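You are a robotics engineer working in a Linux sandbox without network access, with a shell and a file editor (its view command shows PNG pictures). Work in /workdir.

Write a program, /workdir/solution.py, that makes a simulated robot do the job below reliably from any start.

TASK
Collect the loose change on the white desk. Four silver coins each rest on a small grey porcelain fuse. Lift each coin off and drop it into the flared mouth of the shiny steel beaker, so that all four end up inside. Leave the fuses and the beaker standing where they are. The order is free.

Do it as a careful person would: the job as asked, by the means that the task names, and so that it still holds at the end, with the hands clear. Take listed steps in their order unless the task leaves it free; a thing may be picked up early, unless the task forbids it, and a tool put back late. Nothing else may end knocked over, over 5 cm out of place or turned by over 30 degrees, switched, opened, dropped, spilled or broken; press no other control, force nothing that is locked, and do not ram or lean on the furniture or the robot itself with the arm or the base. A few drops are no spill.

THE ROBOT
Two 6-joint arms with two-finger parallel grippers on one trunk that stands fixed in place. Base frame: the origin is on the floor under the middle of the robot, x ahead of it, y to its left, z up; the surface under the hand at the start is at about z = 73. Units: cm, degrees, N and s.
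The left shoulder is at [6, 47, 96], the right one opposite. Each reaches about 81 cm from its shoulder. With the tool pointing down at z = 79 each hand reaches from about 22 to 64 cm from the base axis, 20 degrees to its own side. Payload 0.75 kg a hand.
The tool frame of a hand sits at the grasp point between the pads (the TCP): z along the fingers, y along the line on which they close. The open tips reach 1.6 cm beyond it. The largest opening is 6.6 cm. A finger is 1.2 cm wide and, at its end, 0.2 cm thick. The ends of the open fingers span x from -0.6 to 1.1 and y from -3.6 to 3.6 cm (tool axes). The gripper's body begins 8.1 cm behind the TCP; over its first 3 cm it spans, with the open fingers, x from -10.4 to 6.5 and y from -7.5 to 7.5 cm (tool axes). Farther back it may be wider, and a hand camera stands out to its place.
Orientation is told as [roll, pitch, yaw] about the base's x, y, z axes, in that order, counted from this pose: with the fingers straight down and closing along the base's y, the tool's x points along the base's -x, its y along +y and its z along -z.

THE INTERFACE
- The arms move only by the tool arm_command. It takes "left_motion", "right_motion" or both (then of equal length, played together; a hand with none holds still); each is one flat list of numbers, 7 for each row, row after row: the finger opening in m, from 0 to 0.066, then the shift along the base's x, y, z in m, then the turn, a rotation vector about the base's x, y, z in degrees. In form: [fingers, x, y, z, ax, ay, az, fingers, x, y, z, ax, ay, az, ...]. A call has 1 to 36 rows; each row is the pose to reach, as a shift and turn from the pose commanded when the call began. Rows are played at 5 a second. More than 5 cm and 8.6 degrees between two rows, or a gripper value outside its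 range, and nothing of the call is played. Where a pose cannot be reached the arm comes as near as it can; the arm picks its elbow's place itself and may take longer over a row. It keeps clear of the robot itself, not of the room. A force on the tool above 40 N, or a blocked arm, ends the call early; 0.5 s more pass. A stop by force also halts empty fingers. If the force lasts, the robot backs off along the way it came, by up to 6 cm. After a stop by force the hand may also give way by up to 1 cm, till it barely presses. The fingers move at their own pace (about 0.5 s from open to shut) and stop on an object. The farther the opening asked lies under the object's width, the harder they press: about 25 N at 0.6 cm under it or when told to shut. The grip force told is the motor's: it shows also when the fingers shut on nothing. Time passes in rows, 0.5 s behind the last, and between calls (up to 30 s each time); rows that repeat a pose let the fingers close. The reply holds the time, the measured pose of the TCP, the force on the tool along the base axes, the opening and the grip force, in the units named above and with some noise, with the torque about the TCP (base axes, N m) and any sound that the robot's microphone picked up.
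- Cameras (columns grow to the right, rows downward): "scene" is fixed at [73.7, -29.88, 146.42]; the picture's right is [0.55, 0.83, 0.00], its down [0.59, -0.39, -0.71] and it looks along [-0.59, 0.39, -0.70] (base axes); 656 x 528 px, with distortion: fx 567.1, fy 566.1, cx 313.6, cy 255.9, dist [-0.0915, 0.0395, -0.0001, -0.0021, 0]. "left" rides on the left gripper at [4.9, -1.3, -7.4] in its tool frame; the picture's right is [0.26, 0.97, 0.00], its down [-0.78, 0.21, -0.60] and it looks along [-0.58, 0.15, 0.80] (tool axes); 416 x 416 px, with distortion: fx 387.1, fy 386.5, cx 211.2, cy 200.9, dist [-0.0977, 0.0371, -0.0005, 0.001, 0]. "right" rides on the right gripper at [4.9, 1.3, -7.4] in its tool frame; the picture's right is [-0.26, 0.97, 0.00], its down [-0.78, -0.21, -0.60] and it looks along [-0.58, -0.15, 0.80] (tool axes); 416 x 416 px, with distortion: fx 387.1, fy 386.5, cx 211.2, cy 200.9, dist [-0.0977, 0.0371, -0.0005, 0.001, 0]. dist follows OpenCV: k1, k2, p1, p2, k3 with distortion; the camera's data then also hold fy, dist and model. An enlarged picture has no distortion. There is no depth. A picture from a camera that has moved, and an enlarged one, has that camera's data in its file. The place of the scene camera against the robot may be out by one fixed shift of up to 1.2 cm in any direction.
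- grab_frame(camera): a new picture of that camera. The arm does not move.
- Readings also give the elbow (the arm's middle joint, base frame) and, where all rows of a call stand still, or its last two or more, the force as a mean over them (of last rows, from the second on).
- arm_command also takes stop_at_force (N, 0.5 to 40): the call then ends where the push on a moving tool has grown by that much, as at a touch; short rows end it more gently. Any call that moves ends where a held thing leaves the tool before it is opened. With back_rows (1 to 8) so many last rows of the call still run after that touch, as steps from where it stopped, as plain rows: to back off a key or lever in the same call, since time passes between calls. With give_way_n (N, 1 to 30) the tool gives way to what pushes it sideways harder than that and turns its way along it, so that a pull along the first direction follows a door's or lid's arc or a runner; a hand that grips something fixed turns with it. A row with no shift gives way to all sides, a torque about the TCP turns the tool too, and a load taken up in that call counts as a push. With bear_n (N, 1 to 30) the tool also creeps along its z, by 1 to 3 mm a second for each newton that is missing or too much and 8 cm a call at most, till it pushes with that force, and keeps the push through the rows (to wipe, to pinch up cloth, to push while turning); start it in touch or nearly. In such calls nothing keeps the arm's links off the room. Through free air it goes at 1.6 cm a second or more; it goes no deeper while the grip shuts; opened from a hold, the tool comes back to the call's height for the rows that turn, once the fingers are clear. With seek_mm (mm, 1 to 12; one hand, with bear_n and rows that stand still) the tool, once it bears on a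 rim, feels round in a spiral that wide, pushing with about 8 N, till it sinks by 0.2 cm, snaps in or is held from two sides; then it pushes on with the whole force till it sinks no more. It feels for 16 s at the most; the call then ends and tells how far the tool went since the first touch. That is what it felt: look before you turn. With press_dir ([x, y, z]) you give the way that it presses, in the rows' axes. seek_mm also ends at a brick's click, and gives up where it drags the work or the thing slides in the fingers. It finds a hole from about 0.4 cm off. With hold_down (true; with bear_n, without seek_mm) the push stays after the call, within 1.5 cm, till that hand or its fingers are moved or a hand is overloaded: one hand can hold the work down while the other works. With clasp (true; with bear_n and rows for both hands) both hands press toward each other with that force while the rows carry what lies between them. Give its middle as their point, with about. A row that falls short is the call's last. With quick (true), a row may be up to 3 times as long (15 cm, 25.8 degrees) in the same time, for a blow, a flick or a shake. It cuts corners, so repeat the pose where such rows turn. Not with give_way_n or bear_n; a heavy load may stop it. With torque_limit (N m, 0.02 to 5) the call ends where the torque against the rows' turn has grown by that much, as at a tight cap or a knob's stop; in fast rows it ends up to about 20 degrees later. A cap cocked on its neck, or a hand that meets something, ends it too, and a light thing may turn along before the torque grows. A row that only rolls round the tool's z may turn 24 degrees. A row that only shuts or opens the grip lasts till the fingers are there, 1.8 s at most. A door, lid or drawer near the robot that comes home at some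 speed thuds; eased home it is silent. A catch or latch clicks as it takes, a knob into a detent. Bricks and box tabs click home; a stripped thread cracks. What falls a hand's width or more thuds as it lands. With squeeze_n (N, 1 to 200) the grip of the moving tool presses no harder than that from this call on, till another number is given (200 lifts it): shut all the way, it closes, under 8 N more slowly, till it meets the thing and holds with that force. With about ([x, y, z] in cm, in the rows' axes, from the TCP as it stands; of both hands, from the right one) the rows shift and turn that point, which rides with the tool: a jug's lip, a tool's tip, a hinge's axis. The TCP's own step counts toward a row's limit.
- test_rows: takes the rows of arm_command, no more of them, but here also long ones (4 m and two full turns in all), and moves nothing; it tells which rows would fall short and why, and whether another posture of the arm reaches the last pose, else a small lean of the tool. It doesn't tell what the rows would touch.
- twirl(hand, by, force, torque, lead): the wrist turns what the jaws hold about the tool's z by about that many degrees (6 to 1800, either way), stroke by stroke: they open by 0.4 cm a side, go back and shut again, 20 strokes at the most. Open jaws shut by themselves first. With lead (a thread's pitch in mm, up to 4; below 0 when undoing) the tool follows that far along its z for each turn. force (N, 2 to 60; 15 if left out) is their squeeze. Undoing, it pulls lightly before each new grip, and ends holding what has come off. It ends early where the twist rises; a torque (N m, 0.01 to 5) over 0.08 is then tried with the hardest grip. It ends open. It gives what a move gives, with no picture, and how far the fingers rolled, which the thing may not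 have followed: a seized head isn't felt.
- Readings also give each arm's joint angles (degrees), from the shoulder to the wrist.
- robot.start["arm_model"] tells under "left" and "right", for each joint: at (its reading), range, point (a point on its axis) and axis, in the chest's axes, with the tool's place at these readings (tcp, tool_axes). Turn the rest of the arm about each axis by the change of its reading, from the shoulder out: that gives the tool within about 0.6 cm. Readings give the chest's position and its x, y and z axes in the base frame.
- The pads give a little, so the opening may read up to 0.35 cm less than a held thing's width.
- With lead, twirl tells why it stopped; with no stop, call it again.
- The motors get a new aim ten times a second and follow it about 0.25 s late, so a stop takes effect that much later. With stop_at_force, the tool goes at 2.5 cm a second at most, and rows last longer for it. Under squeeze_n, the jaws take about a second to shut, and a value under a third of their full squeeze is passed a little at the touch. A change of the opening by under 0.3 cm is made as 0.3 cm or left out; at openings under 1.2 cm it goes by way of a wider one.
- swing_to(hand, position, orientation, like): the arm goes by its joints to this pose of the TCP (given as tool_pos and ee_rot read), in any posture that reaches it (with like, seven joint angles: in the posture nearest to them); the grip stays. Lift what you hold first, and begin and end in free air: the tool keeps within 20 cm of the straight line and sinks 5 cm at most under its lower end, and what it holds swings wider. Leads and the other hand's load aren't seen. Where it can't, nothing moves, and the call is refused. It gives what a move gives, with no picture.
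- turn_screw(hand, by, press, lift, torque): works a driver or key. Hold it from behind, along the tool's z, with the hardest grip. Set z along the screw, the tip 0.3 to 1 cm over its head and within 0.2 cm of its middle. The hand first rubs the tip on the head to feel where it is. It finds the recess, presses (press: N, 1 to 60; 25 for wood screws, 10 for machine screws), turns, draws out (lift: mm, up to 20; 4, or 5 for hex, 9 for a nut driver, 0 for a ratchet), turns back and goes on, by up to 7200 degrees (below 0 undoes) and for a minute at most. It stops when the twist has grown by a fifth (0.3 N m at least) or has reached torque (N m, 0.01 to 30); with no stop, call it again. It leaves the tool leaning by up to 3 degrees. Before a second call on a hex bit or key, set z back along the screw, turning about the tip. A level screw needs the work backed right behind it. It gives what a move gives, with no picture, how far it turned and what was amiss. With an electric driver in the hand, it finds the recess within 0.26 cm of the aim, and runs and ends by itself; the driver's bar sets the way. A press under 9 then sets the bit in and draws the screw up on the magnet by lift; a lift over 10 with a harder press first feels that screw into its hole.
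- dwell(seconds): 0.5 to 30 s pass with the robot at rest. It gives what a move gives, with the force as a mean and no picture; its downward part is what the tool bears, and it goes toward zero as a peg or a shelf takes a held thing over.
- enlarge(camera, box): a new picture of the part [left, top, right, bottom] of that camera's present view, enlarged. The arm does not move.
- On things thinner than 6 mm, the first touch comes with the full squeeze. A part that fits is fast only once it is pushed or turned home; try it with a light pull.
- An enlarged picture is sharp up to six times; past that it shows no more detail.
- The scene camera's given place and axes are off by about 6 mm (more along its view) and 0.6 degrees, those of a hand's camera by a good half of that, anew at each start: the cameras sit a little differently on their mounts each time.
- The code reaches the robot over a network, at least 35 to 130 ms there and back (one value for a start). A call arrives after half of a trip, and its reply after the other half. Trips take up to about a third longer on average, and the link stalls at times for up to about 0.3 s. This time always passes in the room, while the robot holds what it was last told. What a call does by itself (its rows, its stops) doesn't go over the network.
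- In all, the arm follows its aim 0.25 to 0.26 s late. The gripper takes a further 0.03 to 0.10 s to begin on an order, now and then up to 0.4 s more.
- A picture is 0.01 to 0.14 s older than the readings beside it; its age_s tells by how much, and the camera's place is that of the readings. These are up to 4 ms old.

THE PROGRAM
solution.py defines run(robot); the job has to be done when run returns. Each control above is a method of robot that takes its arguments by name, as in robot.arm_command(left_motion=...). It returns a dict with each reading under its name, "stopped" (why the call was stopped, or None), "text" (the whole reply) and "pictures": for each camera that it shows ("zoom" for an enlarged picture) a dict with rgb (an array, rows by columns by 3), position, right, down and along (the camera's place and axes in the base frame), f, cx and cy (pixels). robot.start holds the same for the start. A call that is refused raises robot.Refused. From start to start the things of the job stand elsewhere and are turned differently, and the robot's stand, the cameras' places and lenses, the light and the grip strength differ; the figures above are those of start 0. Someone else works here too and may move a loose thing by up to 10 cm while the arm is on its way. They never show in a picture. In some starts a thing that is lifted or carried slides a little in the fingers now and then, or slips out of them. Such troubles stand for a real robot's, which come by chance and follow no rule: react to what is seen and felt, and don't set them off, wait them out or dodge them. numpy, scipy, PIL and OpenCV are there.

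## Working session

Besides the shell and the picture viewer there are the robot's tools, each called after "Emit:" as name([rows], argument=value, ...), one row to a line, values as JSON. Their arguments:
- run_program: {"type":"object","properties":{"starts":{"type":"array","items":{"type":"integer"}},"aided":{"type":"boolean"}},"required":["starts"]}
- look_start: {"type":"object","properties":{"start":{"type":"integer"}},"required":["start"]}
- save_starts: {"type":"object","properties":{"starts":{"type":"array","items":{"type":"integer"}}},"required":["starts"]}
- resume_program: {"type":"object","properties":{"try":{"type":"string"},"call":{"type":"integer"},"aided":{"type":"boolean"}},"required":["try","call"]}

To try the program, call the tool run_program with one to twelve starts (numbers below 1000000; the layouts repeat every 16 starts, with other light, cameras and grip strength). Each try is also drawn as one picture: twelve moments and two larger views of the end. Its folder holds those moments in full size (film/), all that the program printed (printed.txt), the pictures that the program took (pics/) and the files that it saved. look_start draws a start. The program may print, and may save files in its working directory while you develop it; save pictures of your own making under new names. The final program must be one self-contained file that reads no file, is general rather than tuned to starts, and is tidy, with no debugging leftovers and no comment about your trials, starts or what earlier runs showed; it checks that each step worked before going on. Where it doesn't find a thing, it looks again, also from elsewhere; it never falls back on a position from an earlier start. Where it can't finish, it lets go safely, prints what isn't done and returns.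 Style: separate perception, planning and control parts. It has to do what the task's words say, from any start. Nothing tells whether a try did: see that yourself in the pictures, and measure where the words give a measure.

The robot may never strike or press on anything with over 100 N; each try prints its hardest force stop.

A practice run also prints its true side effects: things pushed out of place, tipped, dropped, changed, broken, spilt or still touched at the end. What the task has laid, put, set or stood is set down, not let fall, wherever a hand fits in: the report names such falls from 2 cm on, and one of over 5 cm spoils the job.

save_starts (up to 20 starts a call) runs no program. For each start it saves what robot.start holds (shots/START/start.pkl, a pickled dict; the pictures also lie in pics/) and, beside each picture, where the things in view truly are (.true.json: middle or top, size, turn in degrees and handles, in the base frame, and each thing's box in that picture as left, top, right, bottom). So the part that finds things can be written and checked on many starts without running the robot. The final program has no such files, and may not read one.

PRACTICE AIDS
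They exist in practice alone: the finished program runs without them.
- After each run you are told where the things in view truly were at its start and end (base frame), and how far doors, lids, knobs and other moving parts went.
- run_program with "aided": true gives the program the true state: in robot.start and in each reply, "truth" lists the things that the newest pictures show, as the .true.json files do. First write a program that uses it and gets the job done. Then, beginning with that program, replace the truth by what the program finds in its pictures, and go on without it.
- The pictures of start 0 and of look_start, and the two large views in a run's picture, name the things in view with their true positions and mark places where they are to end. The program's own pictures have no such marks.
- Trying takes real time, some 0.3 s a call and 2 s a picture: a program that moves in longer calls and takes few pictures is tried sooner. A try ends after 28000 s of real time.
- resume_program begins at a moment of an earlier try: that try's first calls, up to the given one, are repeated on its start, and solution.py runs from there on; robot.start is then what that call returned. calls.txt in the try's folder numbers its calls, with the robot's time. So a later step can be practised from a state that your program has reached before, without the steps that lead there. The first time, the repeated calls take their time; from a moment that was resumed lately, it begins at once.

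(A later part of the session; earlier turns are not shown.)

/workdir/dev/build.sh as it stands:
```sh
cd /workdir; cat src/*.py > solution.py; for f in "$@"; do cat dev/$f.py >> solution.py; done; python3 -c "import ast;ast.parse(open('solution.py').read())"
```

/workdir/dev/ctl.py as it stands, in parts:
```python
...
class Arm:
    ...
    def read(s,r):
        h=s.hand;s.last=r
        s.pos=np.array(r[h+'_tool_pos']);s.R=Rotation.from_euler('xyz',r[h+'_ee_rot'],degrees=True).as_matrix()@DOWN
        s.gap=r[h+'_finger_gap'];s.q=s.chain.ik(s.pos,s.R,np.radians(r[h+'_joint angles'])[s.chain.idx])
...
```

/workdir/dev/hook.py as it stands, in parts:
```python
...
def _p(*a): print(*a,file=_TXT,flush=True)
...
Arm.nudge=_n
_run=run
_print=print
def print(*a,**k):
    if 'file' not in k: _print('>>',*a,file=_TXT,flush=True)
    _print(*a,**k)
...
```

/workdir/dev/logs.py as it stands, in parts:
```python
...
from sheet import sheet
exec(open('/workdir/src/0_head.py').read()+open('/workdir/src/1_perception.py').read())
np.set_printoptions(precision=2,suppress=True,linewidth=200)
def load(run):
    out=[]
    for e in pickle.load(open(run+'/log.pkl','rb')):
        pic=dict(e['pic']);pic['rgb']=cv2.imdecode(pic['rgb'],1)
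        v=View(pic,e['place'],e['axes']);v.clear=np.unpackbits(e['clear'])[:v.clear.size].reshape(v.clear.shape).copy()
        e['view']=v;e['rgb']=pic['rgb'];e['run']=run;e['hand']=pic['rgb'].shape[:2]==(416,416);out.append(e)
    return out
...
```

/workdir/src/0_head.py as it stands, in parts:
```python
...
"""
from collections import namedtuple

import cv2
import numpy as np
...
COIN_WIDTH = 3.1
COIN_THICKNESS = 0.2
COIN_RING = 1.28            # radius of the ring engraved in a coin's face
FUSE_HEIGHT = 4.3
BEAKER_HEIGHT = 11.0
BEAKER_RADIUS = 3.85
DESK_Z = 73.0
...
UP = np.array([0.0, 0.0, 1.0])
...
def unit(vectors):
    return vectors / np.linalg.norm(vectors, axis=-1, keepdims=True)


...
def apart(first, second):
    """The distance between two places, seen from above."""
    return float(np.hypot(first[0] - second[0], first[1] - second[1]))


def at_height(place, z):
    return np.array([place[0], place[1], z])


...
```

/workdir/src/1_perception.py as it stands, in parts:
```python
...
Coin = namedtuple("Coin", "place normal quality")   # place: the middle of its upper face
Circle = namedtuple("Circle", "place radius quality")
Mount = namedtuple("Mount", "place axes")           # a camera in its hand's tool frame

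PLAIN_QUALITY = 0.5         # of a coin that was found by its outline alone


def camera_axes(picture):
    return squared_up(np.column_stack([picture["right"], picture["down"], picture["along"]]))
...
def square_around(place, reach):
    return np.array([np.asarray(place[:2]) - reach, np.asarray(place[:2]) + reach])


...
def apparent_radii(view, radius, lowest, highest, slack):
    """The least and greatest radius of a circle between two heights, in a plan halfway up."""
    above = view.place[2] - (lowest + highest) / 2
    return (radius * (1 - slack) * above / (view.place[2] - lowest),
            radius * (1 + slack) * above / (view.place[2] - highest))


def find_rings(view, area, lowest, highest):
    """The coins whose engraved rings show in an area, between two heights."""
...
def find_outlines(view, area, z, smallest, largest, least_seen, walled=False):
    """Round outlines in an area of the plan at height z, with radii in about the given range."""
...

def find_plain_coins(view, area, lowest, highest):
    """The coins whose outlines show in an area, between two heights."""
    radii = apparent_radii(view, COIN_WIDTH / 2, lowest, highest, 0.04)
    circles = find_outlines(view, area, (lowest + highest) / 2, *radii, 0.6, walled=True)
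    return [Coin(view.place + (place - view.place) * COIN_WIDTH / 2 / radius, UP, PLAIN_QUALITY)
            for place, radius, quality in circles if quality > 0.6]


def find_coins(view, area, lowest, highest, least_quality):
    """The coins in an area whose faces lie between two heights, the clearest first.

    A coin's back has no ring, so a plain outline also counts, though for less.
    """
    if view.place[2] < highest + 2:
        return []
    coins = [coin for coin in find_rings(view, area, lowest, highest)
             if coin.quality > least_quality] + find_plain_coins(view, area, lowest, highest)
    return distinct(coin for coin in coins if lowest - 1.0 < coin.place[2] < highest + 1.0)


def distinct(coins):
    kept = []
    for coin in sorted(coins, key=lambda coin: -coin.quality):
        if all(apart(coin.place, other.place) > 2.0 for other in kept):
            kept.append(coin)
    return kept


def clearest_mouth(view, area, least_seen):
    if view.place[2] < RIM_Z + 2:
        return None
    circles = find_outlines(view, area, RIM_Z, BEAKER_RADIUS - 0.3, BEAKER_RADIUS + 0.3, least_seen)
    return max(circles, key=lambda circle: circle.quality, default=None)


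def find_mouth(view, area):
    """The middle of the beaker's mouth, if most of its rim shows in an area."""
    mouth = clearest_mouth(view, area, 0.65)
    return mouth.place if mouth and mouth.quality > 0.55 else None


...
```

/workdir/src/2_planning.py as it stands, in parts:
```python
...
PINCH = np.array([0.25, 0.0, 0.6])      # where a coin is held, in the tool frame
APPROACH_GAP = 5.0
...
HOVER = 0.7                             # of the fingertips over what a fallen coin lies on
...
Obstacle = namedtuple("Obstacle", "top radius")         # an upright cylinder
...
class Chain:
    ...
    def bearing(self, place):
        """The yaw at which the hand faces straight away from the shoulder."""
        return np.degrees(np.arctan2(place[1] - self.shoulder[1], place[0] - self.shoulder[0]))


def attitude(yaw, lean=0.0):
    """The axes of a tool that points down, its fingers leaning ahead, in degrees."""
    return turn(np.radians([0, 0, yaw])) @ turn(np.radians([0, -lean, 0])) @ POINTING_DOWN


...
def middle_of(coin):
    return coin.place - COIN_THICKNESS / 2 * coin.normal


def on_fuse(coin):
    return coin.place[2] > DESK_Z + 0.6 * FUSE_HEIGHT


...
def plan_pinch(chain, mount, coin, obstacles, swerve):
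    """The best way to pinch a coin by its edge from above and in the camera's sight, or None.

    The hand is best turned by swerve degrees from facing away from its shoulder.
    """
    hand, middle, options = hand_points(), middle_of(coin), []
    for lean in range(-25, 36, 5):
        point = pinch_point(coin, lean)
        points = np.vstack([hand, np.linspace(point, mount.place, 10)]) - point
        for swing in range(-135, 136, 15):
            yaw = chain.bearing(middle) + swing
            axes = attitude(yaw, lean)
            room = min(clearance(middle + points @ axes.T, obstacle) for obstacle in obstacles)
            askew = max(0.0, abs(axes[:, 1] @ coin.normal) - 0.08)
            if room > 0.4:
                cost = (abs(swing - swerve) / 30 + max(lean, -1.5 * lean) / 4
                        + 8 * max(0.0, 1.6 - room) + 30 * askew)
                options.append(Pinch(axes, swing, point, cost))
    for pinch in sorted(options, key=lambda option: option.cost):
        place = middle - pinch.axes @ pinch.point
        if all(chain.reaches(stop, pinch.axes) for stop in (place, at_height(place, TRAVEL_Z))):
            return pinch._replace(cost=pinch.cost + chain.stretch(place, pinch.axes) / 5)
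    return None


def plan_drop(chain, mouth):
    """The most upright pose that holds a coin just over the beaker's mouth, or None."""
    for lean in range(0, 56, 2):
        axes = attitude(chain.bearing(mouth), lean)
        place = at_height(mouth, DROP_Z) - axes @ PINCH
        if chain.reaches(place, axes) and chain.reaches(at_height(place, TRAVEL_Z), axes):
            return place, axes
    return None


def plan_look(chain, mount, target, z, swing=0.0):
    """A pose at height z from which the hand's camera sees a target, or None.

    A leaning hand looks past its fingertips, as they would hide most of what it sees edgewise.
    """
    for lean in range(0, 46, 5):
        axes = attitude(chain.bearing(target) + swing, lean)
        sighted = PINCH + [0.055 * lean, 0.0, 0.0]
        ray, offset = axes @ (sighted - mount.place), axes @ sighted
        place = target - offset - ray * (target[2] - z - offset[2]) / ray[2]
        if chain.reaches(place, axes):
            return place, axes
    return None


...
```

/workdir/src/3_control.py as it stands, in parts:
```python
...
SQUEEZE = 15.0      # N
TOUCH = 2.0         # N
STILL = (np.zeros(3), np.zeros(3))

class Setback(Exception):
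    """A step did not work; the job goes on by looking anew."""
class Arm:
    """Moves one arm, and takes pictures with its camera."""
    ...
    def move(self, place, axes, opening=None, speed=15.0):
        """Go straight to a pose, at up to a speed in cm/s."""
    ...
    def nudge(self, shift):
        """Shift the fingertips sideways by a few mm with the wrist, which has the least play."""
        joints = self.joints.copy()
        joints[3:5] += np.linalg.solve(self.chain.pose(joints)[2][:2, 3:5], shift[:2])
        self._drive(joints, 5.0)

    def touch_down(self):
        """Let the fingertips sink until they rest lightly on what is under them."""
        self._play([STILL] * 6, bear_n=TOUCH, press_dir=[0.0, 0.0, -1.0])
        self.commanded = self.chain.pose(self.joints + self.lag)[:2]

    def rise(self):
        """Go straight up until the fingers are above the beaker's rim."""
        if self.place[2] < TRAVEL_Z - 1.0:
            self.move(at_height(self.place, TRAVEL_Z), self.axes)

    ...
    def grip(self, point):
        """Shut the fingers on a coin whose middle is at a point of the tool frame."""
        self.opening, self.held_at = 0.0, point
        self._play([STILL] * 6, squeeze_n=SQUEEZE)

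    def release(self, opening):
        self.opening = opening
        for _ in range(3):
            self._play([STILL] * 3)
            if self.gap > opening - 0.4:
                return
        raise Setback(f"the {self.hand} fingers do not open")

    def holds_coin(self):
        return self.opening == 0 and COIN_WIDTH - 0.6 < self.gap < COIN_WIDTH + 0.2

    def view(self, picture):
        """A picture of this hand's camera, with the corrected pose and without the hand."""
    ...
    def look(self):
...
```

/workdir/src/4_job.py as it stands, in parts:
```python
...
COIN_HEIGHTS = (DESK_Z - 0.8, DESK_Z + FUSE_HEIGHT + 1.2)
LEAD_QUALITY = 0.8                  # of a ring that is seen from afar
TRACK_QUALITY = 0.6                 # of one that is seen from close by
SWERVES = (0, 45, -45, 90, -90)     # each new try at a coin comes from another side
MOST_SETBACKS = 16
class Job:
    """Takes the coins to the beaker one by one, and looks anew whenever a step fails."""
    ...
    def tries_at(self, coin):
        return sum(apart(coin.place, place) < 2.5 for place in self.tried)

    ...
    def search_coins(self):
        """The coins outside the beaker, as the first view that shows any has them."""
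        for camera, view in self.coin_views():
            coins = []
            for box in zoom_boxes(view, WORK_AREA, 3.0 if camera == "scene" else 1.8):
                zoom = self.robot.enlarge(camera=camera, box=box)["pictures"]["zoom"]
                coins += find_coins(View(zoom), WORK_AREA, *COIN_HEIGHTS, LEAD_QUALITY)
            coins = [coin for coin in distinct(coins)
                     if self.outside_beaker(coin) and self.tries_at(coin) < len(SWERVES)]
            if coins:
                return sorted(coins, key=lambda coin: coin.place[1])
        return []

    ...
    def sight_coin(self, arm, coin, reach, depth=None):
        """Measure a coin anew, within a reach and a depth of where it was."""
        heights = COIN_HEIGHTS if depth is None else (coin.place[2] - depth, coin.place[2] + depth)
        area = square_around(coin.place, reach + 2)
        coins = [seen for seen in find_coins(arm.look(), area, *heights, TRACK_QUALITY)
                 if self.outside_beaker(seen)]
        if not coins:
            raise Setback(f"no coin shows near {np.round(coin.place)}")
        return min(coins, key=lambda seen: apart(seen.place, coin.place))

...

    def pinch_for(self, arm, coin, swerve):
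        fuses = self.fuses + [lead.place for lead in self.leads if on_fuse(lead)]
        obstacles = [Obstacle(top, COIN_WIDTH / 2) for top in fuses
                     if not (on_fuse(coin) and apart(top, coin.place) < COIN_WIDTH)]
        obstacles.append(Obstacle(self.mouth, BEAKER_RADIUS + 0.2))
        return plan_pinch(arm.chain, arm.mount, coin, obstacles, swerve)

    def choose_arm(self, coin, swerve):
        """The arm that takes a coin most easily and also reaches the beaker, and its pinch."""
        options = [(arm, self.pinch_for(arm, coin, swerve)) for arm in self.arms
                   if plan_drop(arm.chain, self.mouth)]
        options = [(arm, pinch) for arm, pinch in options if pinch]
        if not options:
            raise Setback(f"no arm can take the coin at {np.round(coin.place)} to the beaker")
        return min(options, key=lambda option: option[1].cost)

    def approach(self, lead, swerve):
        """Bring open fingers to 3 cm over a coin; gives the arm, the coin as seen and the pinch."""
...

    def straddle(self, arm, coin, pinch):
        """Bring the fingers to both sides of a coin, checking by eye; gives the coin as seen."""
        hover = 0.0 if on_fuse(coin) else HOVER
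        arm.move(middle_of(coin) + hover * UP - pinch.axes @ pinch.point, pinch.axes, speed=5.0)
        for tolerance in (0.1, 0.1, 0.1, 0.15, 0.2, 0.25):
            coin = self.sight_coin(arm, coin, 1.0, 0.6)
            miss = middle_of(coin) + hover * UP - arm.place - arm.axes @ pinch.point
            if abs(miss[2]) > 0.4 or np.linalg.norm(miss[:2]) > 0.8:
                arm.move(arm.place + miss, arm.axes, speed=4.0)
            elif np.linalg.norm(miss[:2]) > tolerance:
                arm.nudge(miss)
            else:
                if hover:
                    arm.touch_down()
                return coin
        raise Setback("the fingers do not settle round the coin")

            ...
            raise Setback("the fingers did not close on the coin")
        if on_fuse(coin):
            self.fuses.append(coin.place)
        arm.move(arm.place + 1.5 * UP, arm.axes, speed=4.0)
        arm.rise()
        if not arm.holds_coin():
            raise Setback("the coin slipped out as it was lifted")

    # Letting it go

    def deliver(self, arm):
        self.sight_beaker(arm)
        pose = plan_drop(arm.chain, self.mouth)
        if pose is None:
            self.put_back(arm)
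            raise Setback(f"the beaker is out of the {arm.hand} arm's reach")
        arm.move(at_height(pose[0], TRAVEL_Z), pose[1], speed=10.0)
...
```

View /workdir/dev/a.png

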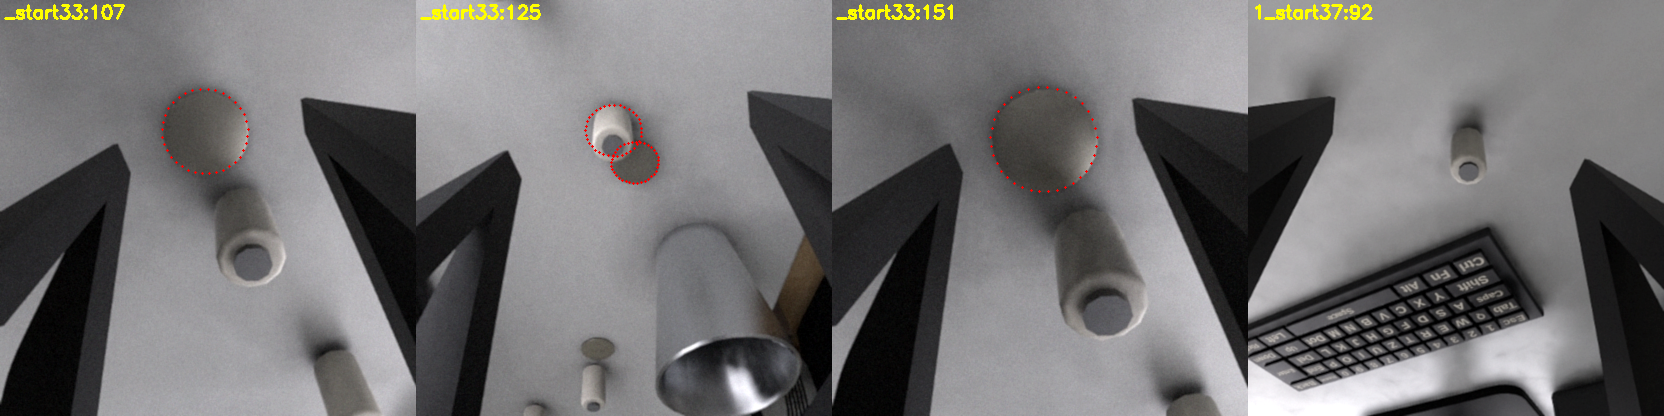

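```bash
cd /workdir && cat > dev/edit.py <<'EOF'
def sub(p,a,b):
    s=open(p).read(); assert s.count(a)==1,(p,a,s.count(a)); open(p,'w').write(s.replace(a,b))
def between(p,a,b,new):
    s=open(p).read(); i=s.index(a); j=s.index(b,i) if b else len(s); open(p,'w').write(s[:i]+new+s[j:])
H,P,L,C,J=['/workdir/src/'+n for n in('0_head.py','1_perception.py','2_planning.py','3_control.py','4_job.py')]
EOF
python3 - <<'EOF'
exec(open('/workdir/dev/edit.py').read())
sub(H,'''FUSE_HEIGHT = 4.3
''','''FUSE_HEIGHT = 4.3
FUSE_RADIUS = 1.1
''')
sub(P,'''Mount = namedtuple("Mount", "place axes")           # a camera in its hand's tool frame

PLAIN_QUALITY = 0.5         # of a coin that was found by its outline alone
''','''Mount = namedtuple("Mount", "place axes")           # a camera in its hand's tool frame
Standard = namedtuple("Standard", "ring outline")   # the least qualities that count as a coin

SEARCHING = Standard(0.8, 0.6)
TRACKING = Standard(0.6, 0.45)
''')
between(P,'def find_plain_coins(','def clearest_mouth(','''def find_plain_coins(view, area, lowest, highest):
    """The coins whose outlines show in an area, between two heights.

    An outline tells the distance but roughly, so a coin that may lie on the desk is put there.
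    """
    coins = []
    radii = apparent_radii(view, COIN_WIDTH / 2, lowest, highest, 0.04)
    for circle in find_outlines(view, area, (lowest + highest) / 2, *radii, 0.6, walled=True):
        ray = (circle.place - view.place) * COIN_WIDTH / 2 / circle.radius
        to_desk = (DESK_Z + COIN_THICKNESS - view.place[2]) / ray[2]
        place = view.place + ray * (to_desk if abs(to_desk - 1) < 0.09 else 1.0)
        coins.append(Coin(place, UP, circle.quality))
    return coins


def in_line(eye, first, second):
    """Whether one coin would cover the other."""
    return np.linalg.norm(np.cross(unit(first.place - eye), second.place - eye)) < COIN_WIDTH / 2


def distinct(eye, coins):
    """One for each coin that was found several times from a place, the clearest first."""
    kept = []
    for coin in sorted(coins, key=lambda coin: -coin.quality):
        if not any(in_line(eye, coin, other) for other in kept):
            kept.append(coin)
    return kept


def find_coins(view, area, lowest, highest, standard):
    """The coins in an area whose faces lie between two heights.

    An outline bears out a faint ring. As a coin's back is blank, it also counts by itself.
    """
    if view.place[2] < highest + 2:
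        return []
    plain = [coin._replace(quality=0.0) for coin in find_plain_coins(view, area, lowest, highest)
             if coin.quality > standard.outline]
    ringed = [coin for coin in find_rings(view, area, lowest, highest)
              if coin.quality > (TRACKING if any(in_line(view.place, coin, other) for other in plain)
                                 else standard).ring]
    return distinct(view.place, [coin for coin in ringed + plain
                                 if lowest - 1.0 < coin.place[2] < highest + 1.0])


''')
sub(J,'''LEAD_QUALITY = 0.8                  # of a ring that is seen from afar
TRACK_QUALITY = 0.6                 # of one that is seen from close by
''','')
sub(J,'*COIN_HEIGHTS, LEAD_QUALITY)','*COIN_HEIGHTS, SEARCHING)')
sub(J,'*heights, TRACK_QUALITY)','*heights, TRACKING)')
sub(J,'distinct(coins)','distinct(view.place, coins)')
between(J,'    def pinch_for(','    def choose_arm(','''    def pinch_for(self, arm, coin, swerve):
        stands = ([Obstacle(top, FUSE_RADIUS) for top in self.fuses]
                  + [Obstacle(lead.place, COIN_WIDTH / 2) for lead in self.leads if on_fuse(lead)])
        obstacles = [stand for stand in stands
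                     if not (on_fuse(coin) and apart(stand.top, coin.place) < COIN_WIDTH)]
        obstacles.append(Obstacle(self.mouth, BEAKER_RADIUS + 0.2))
        return plan_pinch(arm.chain, arm.mount, coin, obstacles, swerve)

''')
sub(L,'''def plan_look(chain, mount, target, z, swing=0.0):
    """A pose at height z from which the hand's camera sees a target, or None.

    A leaning hand looks past its fingertips, as they would hide most of what it sees edgewise.
    """
    for lean in range(0, 46, 5):
        axes = attitude(chain.bearing(target) + swing, lean)
''','''def plan_look(chain, mount, target, z, swing=0.0):
    """A pose at height z from which the hand's camera sees a target, or None.

    A leaning hand looks past its fingertips, as they would hide most of what it sees edgewise.
    """
    for share, lean in product((1.0, 0.5, 0.0), range(0, 46, 5)):
        axes = attitude(chain.bearing(target) + share * swing, lean)
''')
sub(H,'from collections import namedtuple\n','from collections import namedtuple\nfrom itertools import product\n')
EOF
cat > dev/cover.py <<'EOF'
import sys,pickle,glob,json,time
exec(''.join(open(f).read() for f in sorted(glob.glob('/workdir/src/*.py'))))
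sys.path.insert(0,'/workdir/dev')
np.set_printoptions(precision=1,suppress=True)
def truth(st):
    T={}
    for f in glob.glob(f'/workdir/shots/{st}/pics/000_*.true.json'):
        for o in json.load(open(f))['things']: T[(o['name'],tuple(np.round(o['centre'],1)))]=np.array(o['centre'])
    return [v for k,v in T.items() if 'beaker' in k[0]][0],np.array([v for k,v in T.items() if k[0]=='coin'])
class R: pass
rng=np.random.default_rng(0);tot=[]
for st in range(16):
    r=R();r.start=pickle.load(open(f'/workdir/shots/{st}/start.pkl','rb'))
    job=Job(r);B,Cs=truth(st);job.mouth=at_height(B,84.);job.fuses=[c+[0,0,.1] for c in Cs]
    res=[]
    for k in range(10):
        while 1:
            c=Cs[k%4];p=c+(B-c)*rng.uniform(0,1)+rng.normal(0,1.5,3);p[2]=73.2
            if apart(p,B)>4.9 and all(apart(p,f)>2.4 for f in Cs):break
        t=time.time()
        try: arm,pin=job.choose_arm(Coin(p,UP,1),0);res.append(f'{arm.hand[0]}{pin.swing}/{np.degrees(np.arcsin(-pin.axes[2,0])):.0f}');tot.append(1)
        except Setback: res.append(f'NONE(b{apart(p,B):.1f} f{min(apart(p,f) for f in Cs):.1f})');tot.append(0)
    print(st,B[:2],*res,f'{time.time()-t:.2f}s')
print(np.mean(tot))
EOF
python3 dev/cover.py; python3 - <<'EOF'
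exec(open('/workdir/dev/logs.py').read())
d=[]
for run in glob.glob('/workdir/runs/010*'):
    for e in pickle.load(open(run+'/log.pkl','rb')):
        if e['fn']=='find_coins' and e['place'][2]<88 and e['out']:
            z=e['out'][0][0][2]
            if z>76:d.append(z-77.5)
print(len(d),np.percentile(d,[0,5,25,50,75,95,100]))
EOF
```

```text
0 [32.4  3.7] r45/25 r15/25 NONE(b9.4 f2.4) NONE(b6.5 f4.8) r45/20 r15/30 NONE(b6.9 f4.3) l105/-5 r0/-5 NONE(b9.4 f4.5) 0.09s
1 [31.2 -5.2] r-15/-0 r60/30 l-45/25 l-75/30 r-105/-10 r75/30 l105/-5 l15/-0 r-105/10 r-120/-20 0.09s
2 [34.3  6. ] r45/25 r30/25 NONE(b6.2 f2.7) NONE(b4.9 f4.5) r0/-0 r75/30 NONE(b5.0 f3.9) NONE(b5.0 f3.8) r-60/-10 r30/20 0.09s
3 [33.1 -0.6] NONE(b7.8 f3.0) r-120/-20 l-30/25 l120/-10 NONE(b7.2 f4.2) NONE(b8.5 f3.1) l105/-5 l0/-10 NONE(b7.3 f3.4) NONE(b7.4 f3.3) 0.09s
4 [38.2 -1.5] r120/-0 r0/35 NONE(b6.1 f4.7) l75/15 r-75/-15 r60/25 l135/-20 l-15/-10 r75/-0 r60/25 0.09s
5 [30.6  2.9] r-15/-0 r30/25 l-30/25 l-90/15 NONE(b10.9 f3.7) r60/20 l120/-20 l60/-0 r-105/-0 r45/20 0.09s
6 [41.1 -0.9] r-105/-5 NONE(b6.8 f2.8) l-30/25 l45/-5 r-105/15 NONE(b5.8 f4.8) l-15/25 l-45/25 r90/30 NONE(b7.1 f2.6) 0.09s
7 [40.8  6.7] r0/25 r0/15 l0/15 l105/5 r45/30 r0/20 l-15/20 l0/-0 r-135/-10 r0/25 0.09s
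8 [47.4 -2.2] NONE(b10.9 f3.1) r15/25 NONE(b9.2 f2.8) NONE(b9.4 f2.9) r-120/-0 r-135/-5 l-15/25 l105/-0 r0/-5 r-120/-20 0.09s
9 [39.2  1.5] r90/15 NONE(b10.1 f3.8) NONE(b11.1 f3.0) l-90/-0 r-105/-0 r-105/-15 l-45/20 NONE(b5.0 f9.1) NONE(b8.4 f4.3) r-120/-20 0.09s
10 [34.4  4.2] r90/30 r15/25 NONE(b6.2 f4.2) l-105/30 r-120/5 r15/25 NONE(b5.5 f4.4) l45/10 r-15/-0 r15/25 0.10s
11 [35.6  8.9] r60/-0 r15/25 NONE(b7.9 f3.2) l-90/25 r60/35 r30/25 NONE(b8.0 f3.3) l90/-15 r105/-0 l30/10 0.09s
12 [38.3  6.3] NONE(b19.9 f2.5) NONE(b8.9 f2.4) l-30/30 NONE(b10.8 f2.7) NONE(b7.4 f4.6) r15/25 l-135/30 l75/-10 r-30/-0 r-15/20 0.09s
13 [32.   4.9] r-135/-0 r15/30 NONE(b7.5 f3.9) NONE(b7.6 f3.9) r-30/-5 r45/25 l105/-20 l105/15 r75/30 r-120/-5 0.09s
14 [46.5  2.3] r30/20 NONE(b5.8 f2.7) l0/25 l30/-10 r-120/-10 NONE(b5.1 f3.0) l-30/25 l105/-0 r60/25 NONE(b6.0 f2.6) 0.09s
15 [37.9 -0.9] r0/-0 r45/15 NONE(b8.2 f2.5) l75/-0 r60/20 r45/25 l15/25 NONE(b7.9 f4.0) r0/-5 r-120/-5 0.09s
0.75
103 [-0.19 -0.08  0.02  0.13  0.19  0.31  0.34]
```

```bash
cd /workdir && cp src/2_planning.py /tmp/p.py && for v in A B C; do cp /tmp/p.py src/2_planning.py; python3 - $v <<'EOF'
import sys
exec(open('/workdir/dev/edit.py').read())
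v=sys.argv[1]
sub(L,'range(-25, 36, 5)','range(-30, 46, 5)');sub(L,'range(-135, 136, 15)','range(-150, 151, 7)')
if v=='B': sub(L,'np.vstack([hand, np.linspace(point, mount.place, 10)]) - point','hand - point')
if v=='C': sub(L,'room > 0.4','room > 0.2')
EOF
python3 dev/cover.py | tail -1; done; cp /tmp/p.py src/2_planning.py; ls runs/010_start615/film | head -20
```

```text
0.79375
0.96875
0.86875
00_0s.png
01_11s.png
02_21s.png
03_38s.png
04_47s.png
05_63s.png
06_75s.png
07_91s.png
08_104s.png
09_123s.png
10_137s.png
11_150s.png
```

```bash
cd /workdir && diff /tmp/p.py src/2_planning.py && python3 - <<'EOF'
exec(open('/workdir/dev/edit.py').read())
between(C,'    def touch_down(','    def rise(','')
sub(C,'TOUCH = 2.0         # N\n','')
between(J,'    def straddle(','    # Letting it go','''    def settle(self, arm, coin, point, hover):
        """Bring a point of the tool to hover over a coin's middle; gives the coin as last seen."""
        arm.move(middle_of(coin) + hover * UP - arm.axes @ point, arm.axes, speed=5.0)
        for tolerance in (0.1, 0.1, 0.1, 0.15, 0.2, 0.25):
            coin = self.sight_coin(arm, coin, 1.0, 0.6)
            miss = middle_of(coin) + hover * UP - arm.place - arm.axes @ point
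            if abs(miss[2]) > 0.4 or np.linalg.norm(miss[:2]) > 0.8:
                arm.move(arm.place + miss, arm.axes, speed=4.0)
            elif np.linalg.norm(miss[:2]) > tolerance:
                arm.nudge(miss)
            else:
                return coin
        raise Setback("the fingers do not settle round the coin")

    def pick(self, lead):
        tries = self.tries_at(lead)
        self.tried.append(lead.place)
        arm, coin, pinch = self.approach(lead, SWERVES[tries % len(SWERVES)])
        coin = self.settle(arm, coin, pinch.point, 0.0 if on_fuse(coin) else HOVER)
        if not on_fuse(coin):
            bottom = middle_of(coin) - plan_sink(coin, tries) * UP
            arm.move(bottom - arm.axes @ pinch.point, arm.axes, speed=3.0)
        self.origin = (arm.place, arm.axes)
        arm.grip(pinch.point)
        if not arm.holds_coin():
            arm.release(APPROACH_GAP)
            raise Setback("the fingers did not close on the coin")
        if on_fuse(coin):
            self.fuses.append(coin.place)
        arm.move(arm.place + 1.5 * UP, arm.axes, speed=4.0)
        arm.rise()
        if not arm.holds_coin():
            raise Setback("the coin slipped out as it was lifted")

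''')
sub(L,'''def plan_drop(''','''def plan_sink(coin, tries):
    """How far the fingertips aim below what a fallen coin lies on; only the desk is pressed."""
    return (0.3 if coin.place[2] < DESK_Z + 0.8 else 0.0) + 0.1 * tries


def plan_drop(''')
sub(L,'range(-25, 36, 5)','range(-25, 41, 5)');sub(L,'range(-135, 136, 15)','range(-140, 141, 10)')
sub('/workdir/dev/hook.py','_run=run\n','''_grip=Arm.grip
def _g(s,point):
    if point is not PINCH:
        v=s.look();p=s.place+s.axes@point
        c=find_coins(v,square_around(p,3),p[2]-1,p[2]+1,TRACKING)
        _p('    LOWGRIP lean',np.degrees(np.arcsin(-s.axes[2,0])).round(0),'roll',np.degrees(s.axes[2,1]).round(1),'miss(ahead,side,up)',c and np.array([-unit(at_height(s.axes[:,0],0)),s.axes[:,1],UP])@(middle_of(c[0])-p),'q',c and c[0].quality)
    _grip(s,point)
    if point is not PINCH: _p('    LOWGRIP gap',s.gap)
Arm.grip=_g
_run=run
''')
EOF
sh dev/build.sh hook fault
```

```text
(no output)
```

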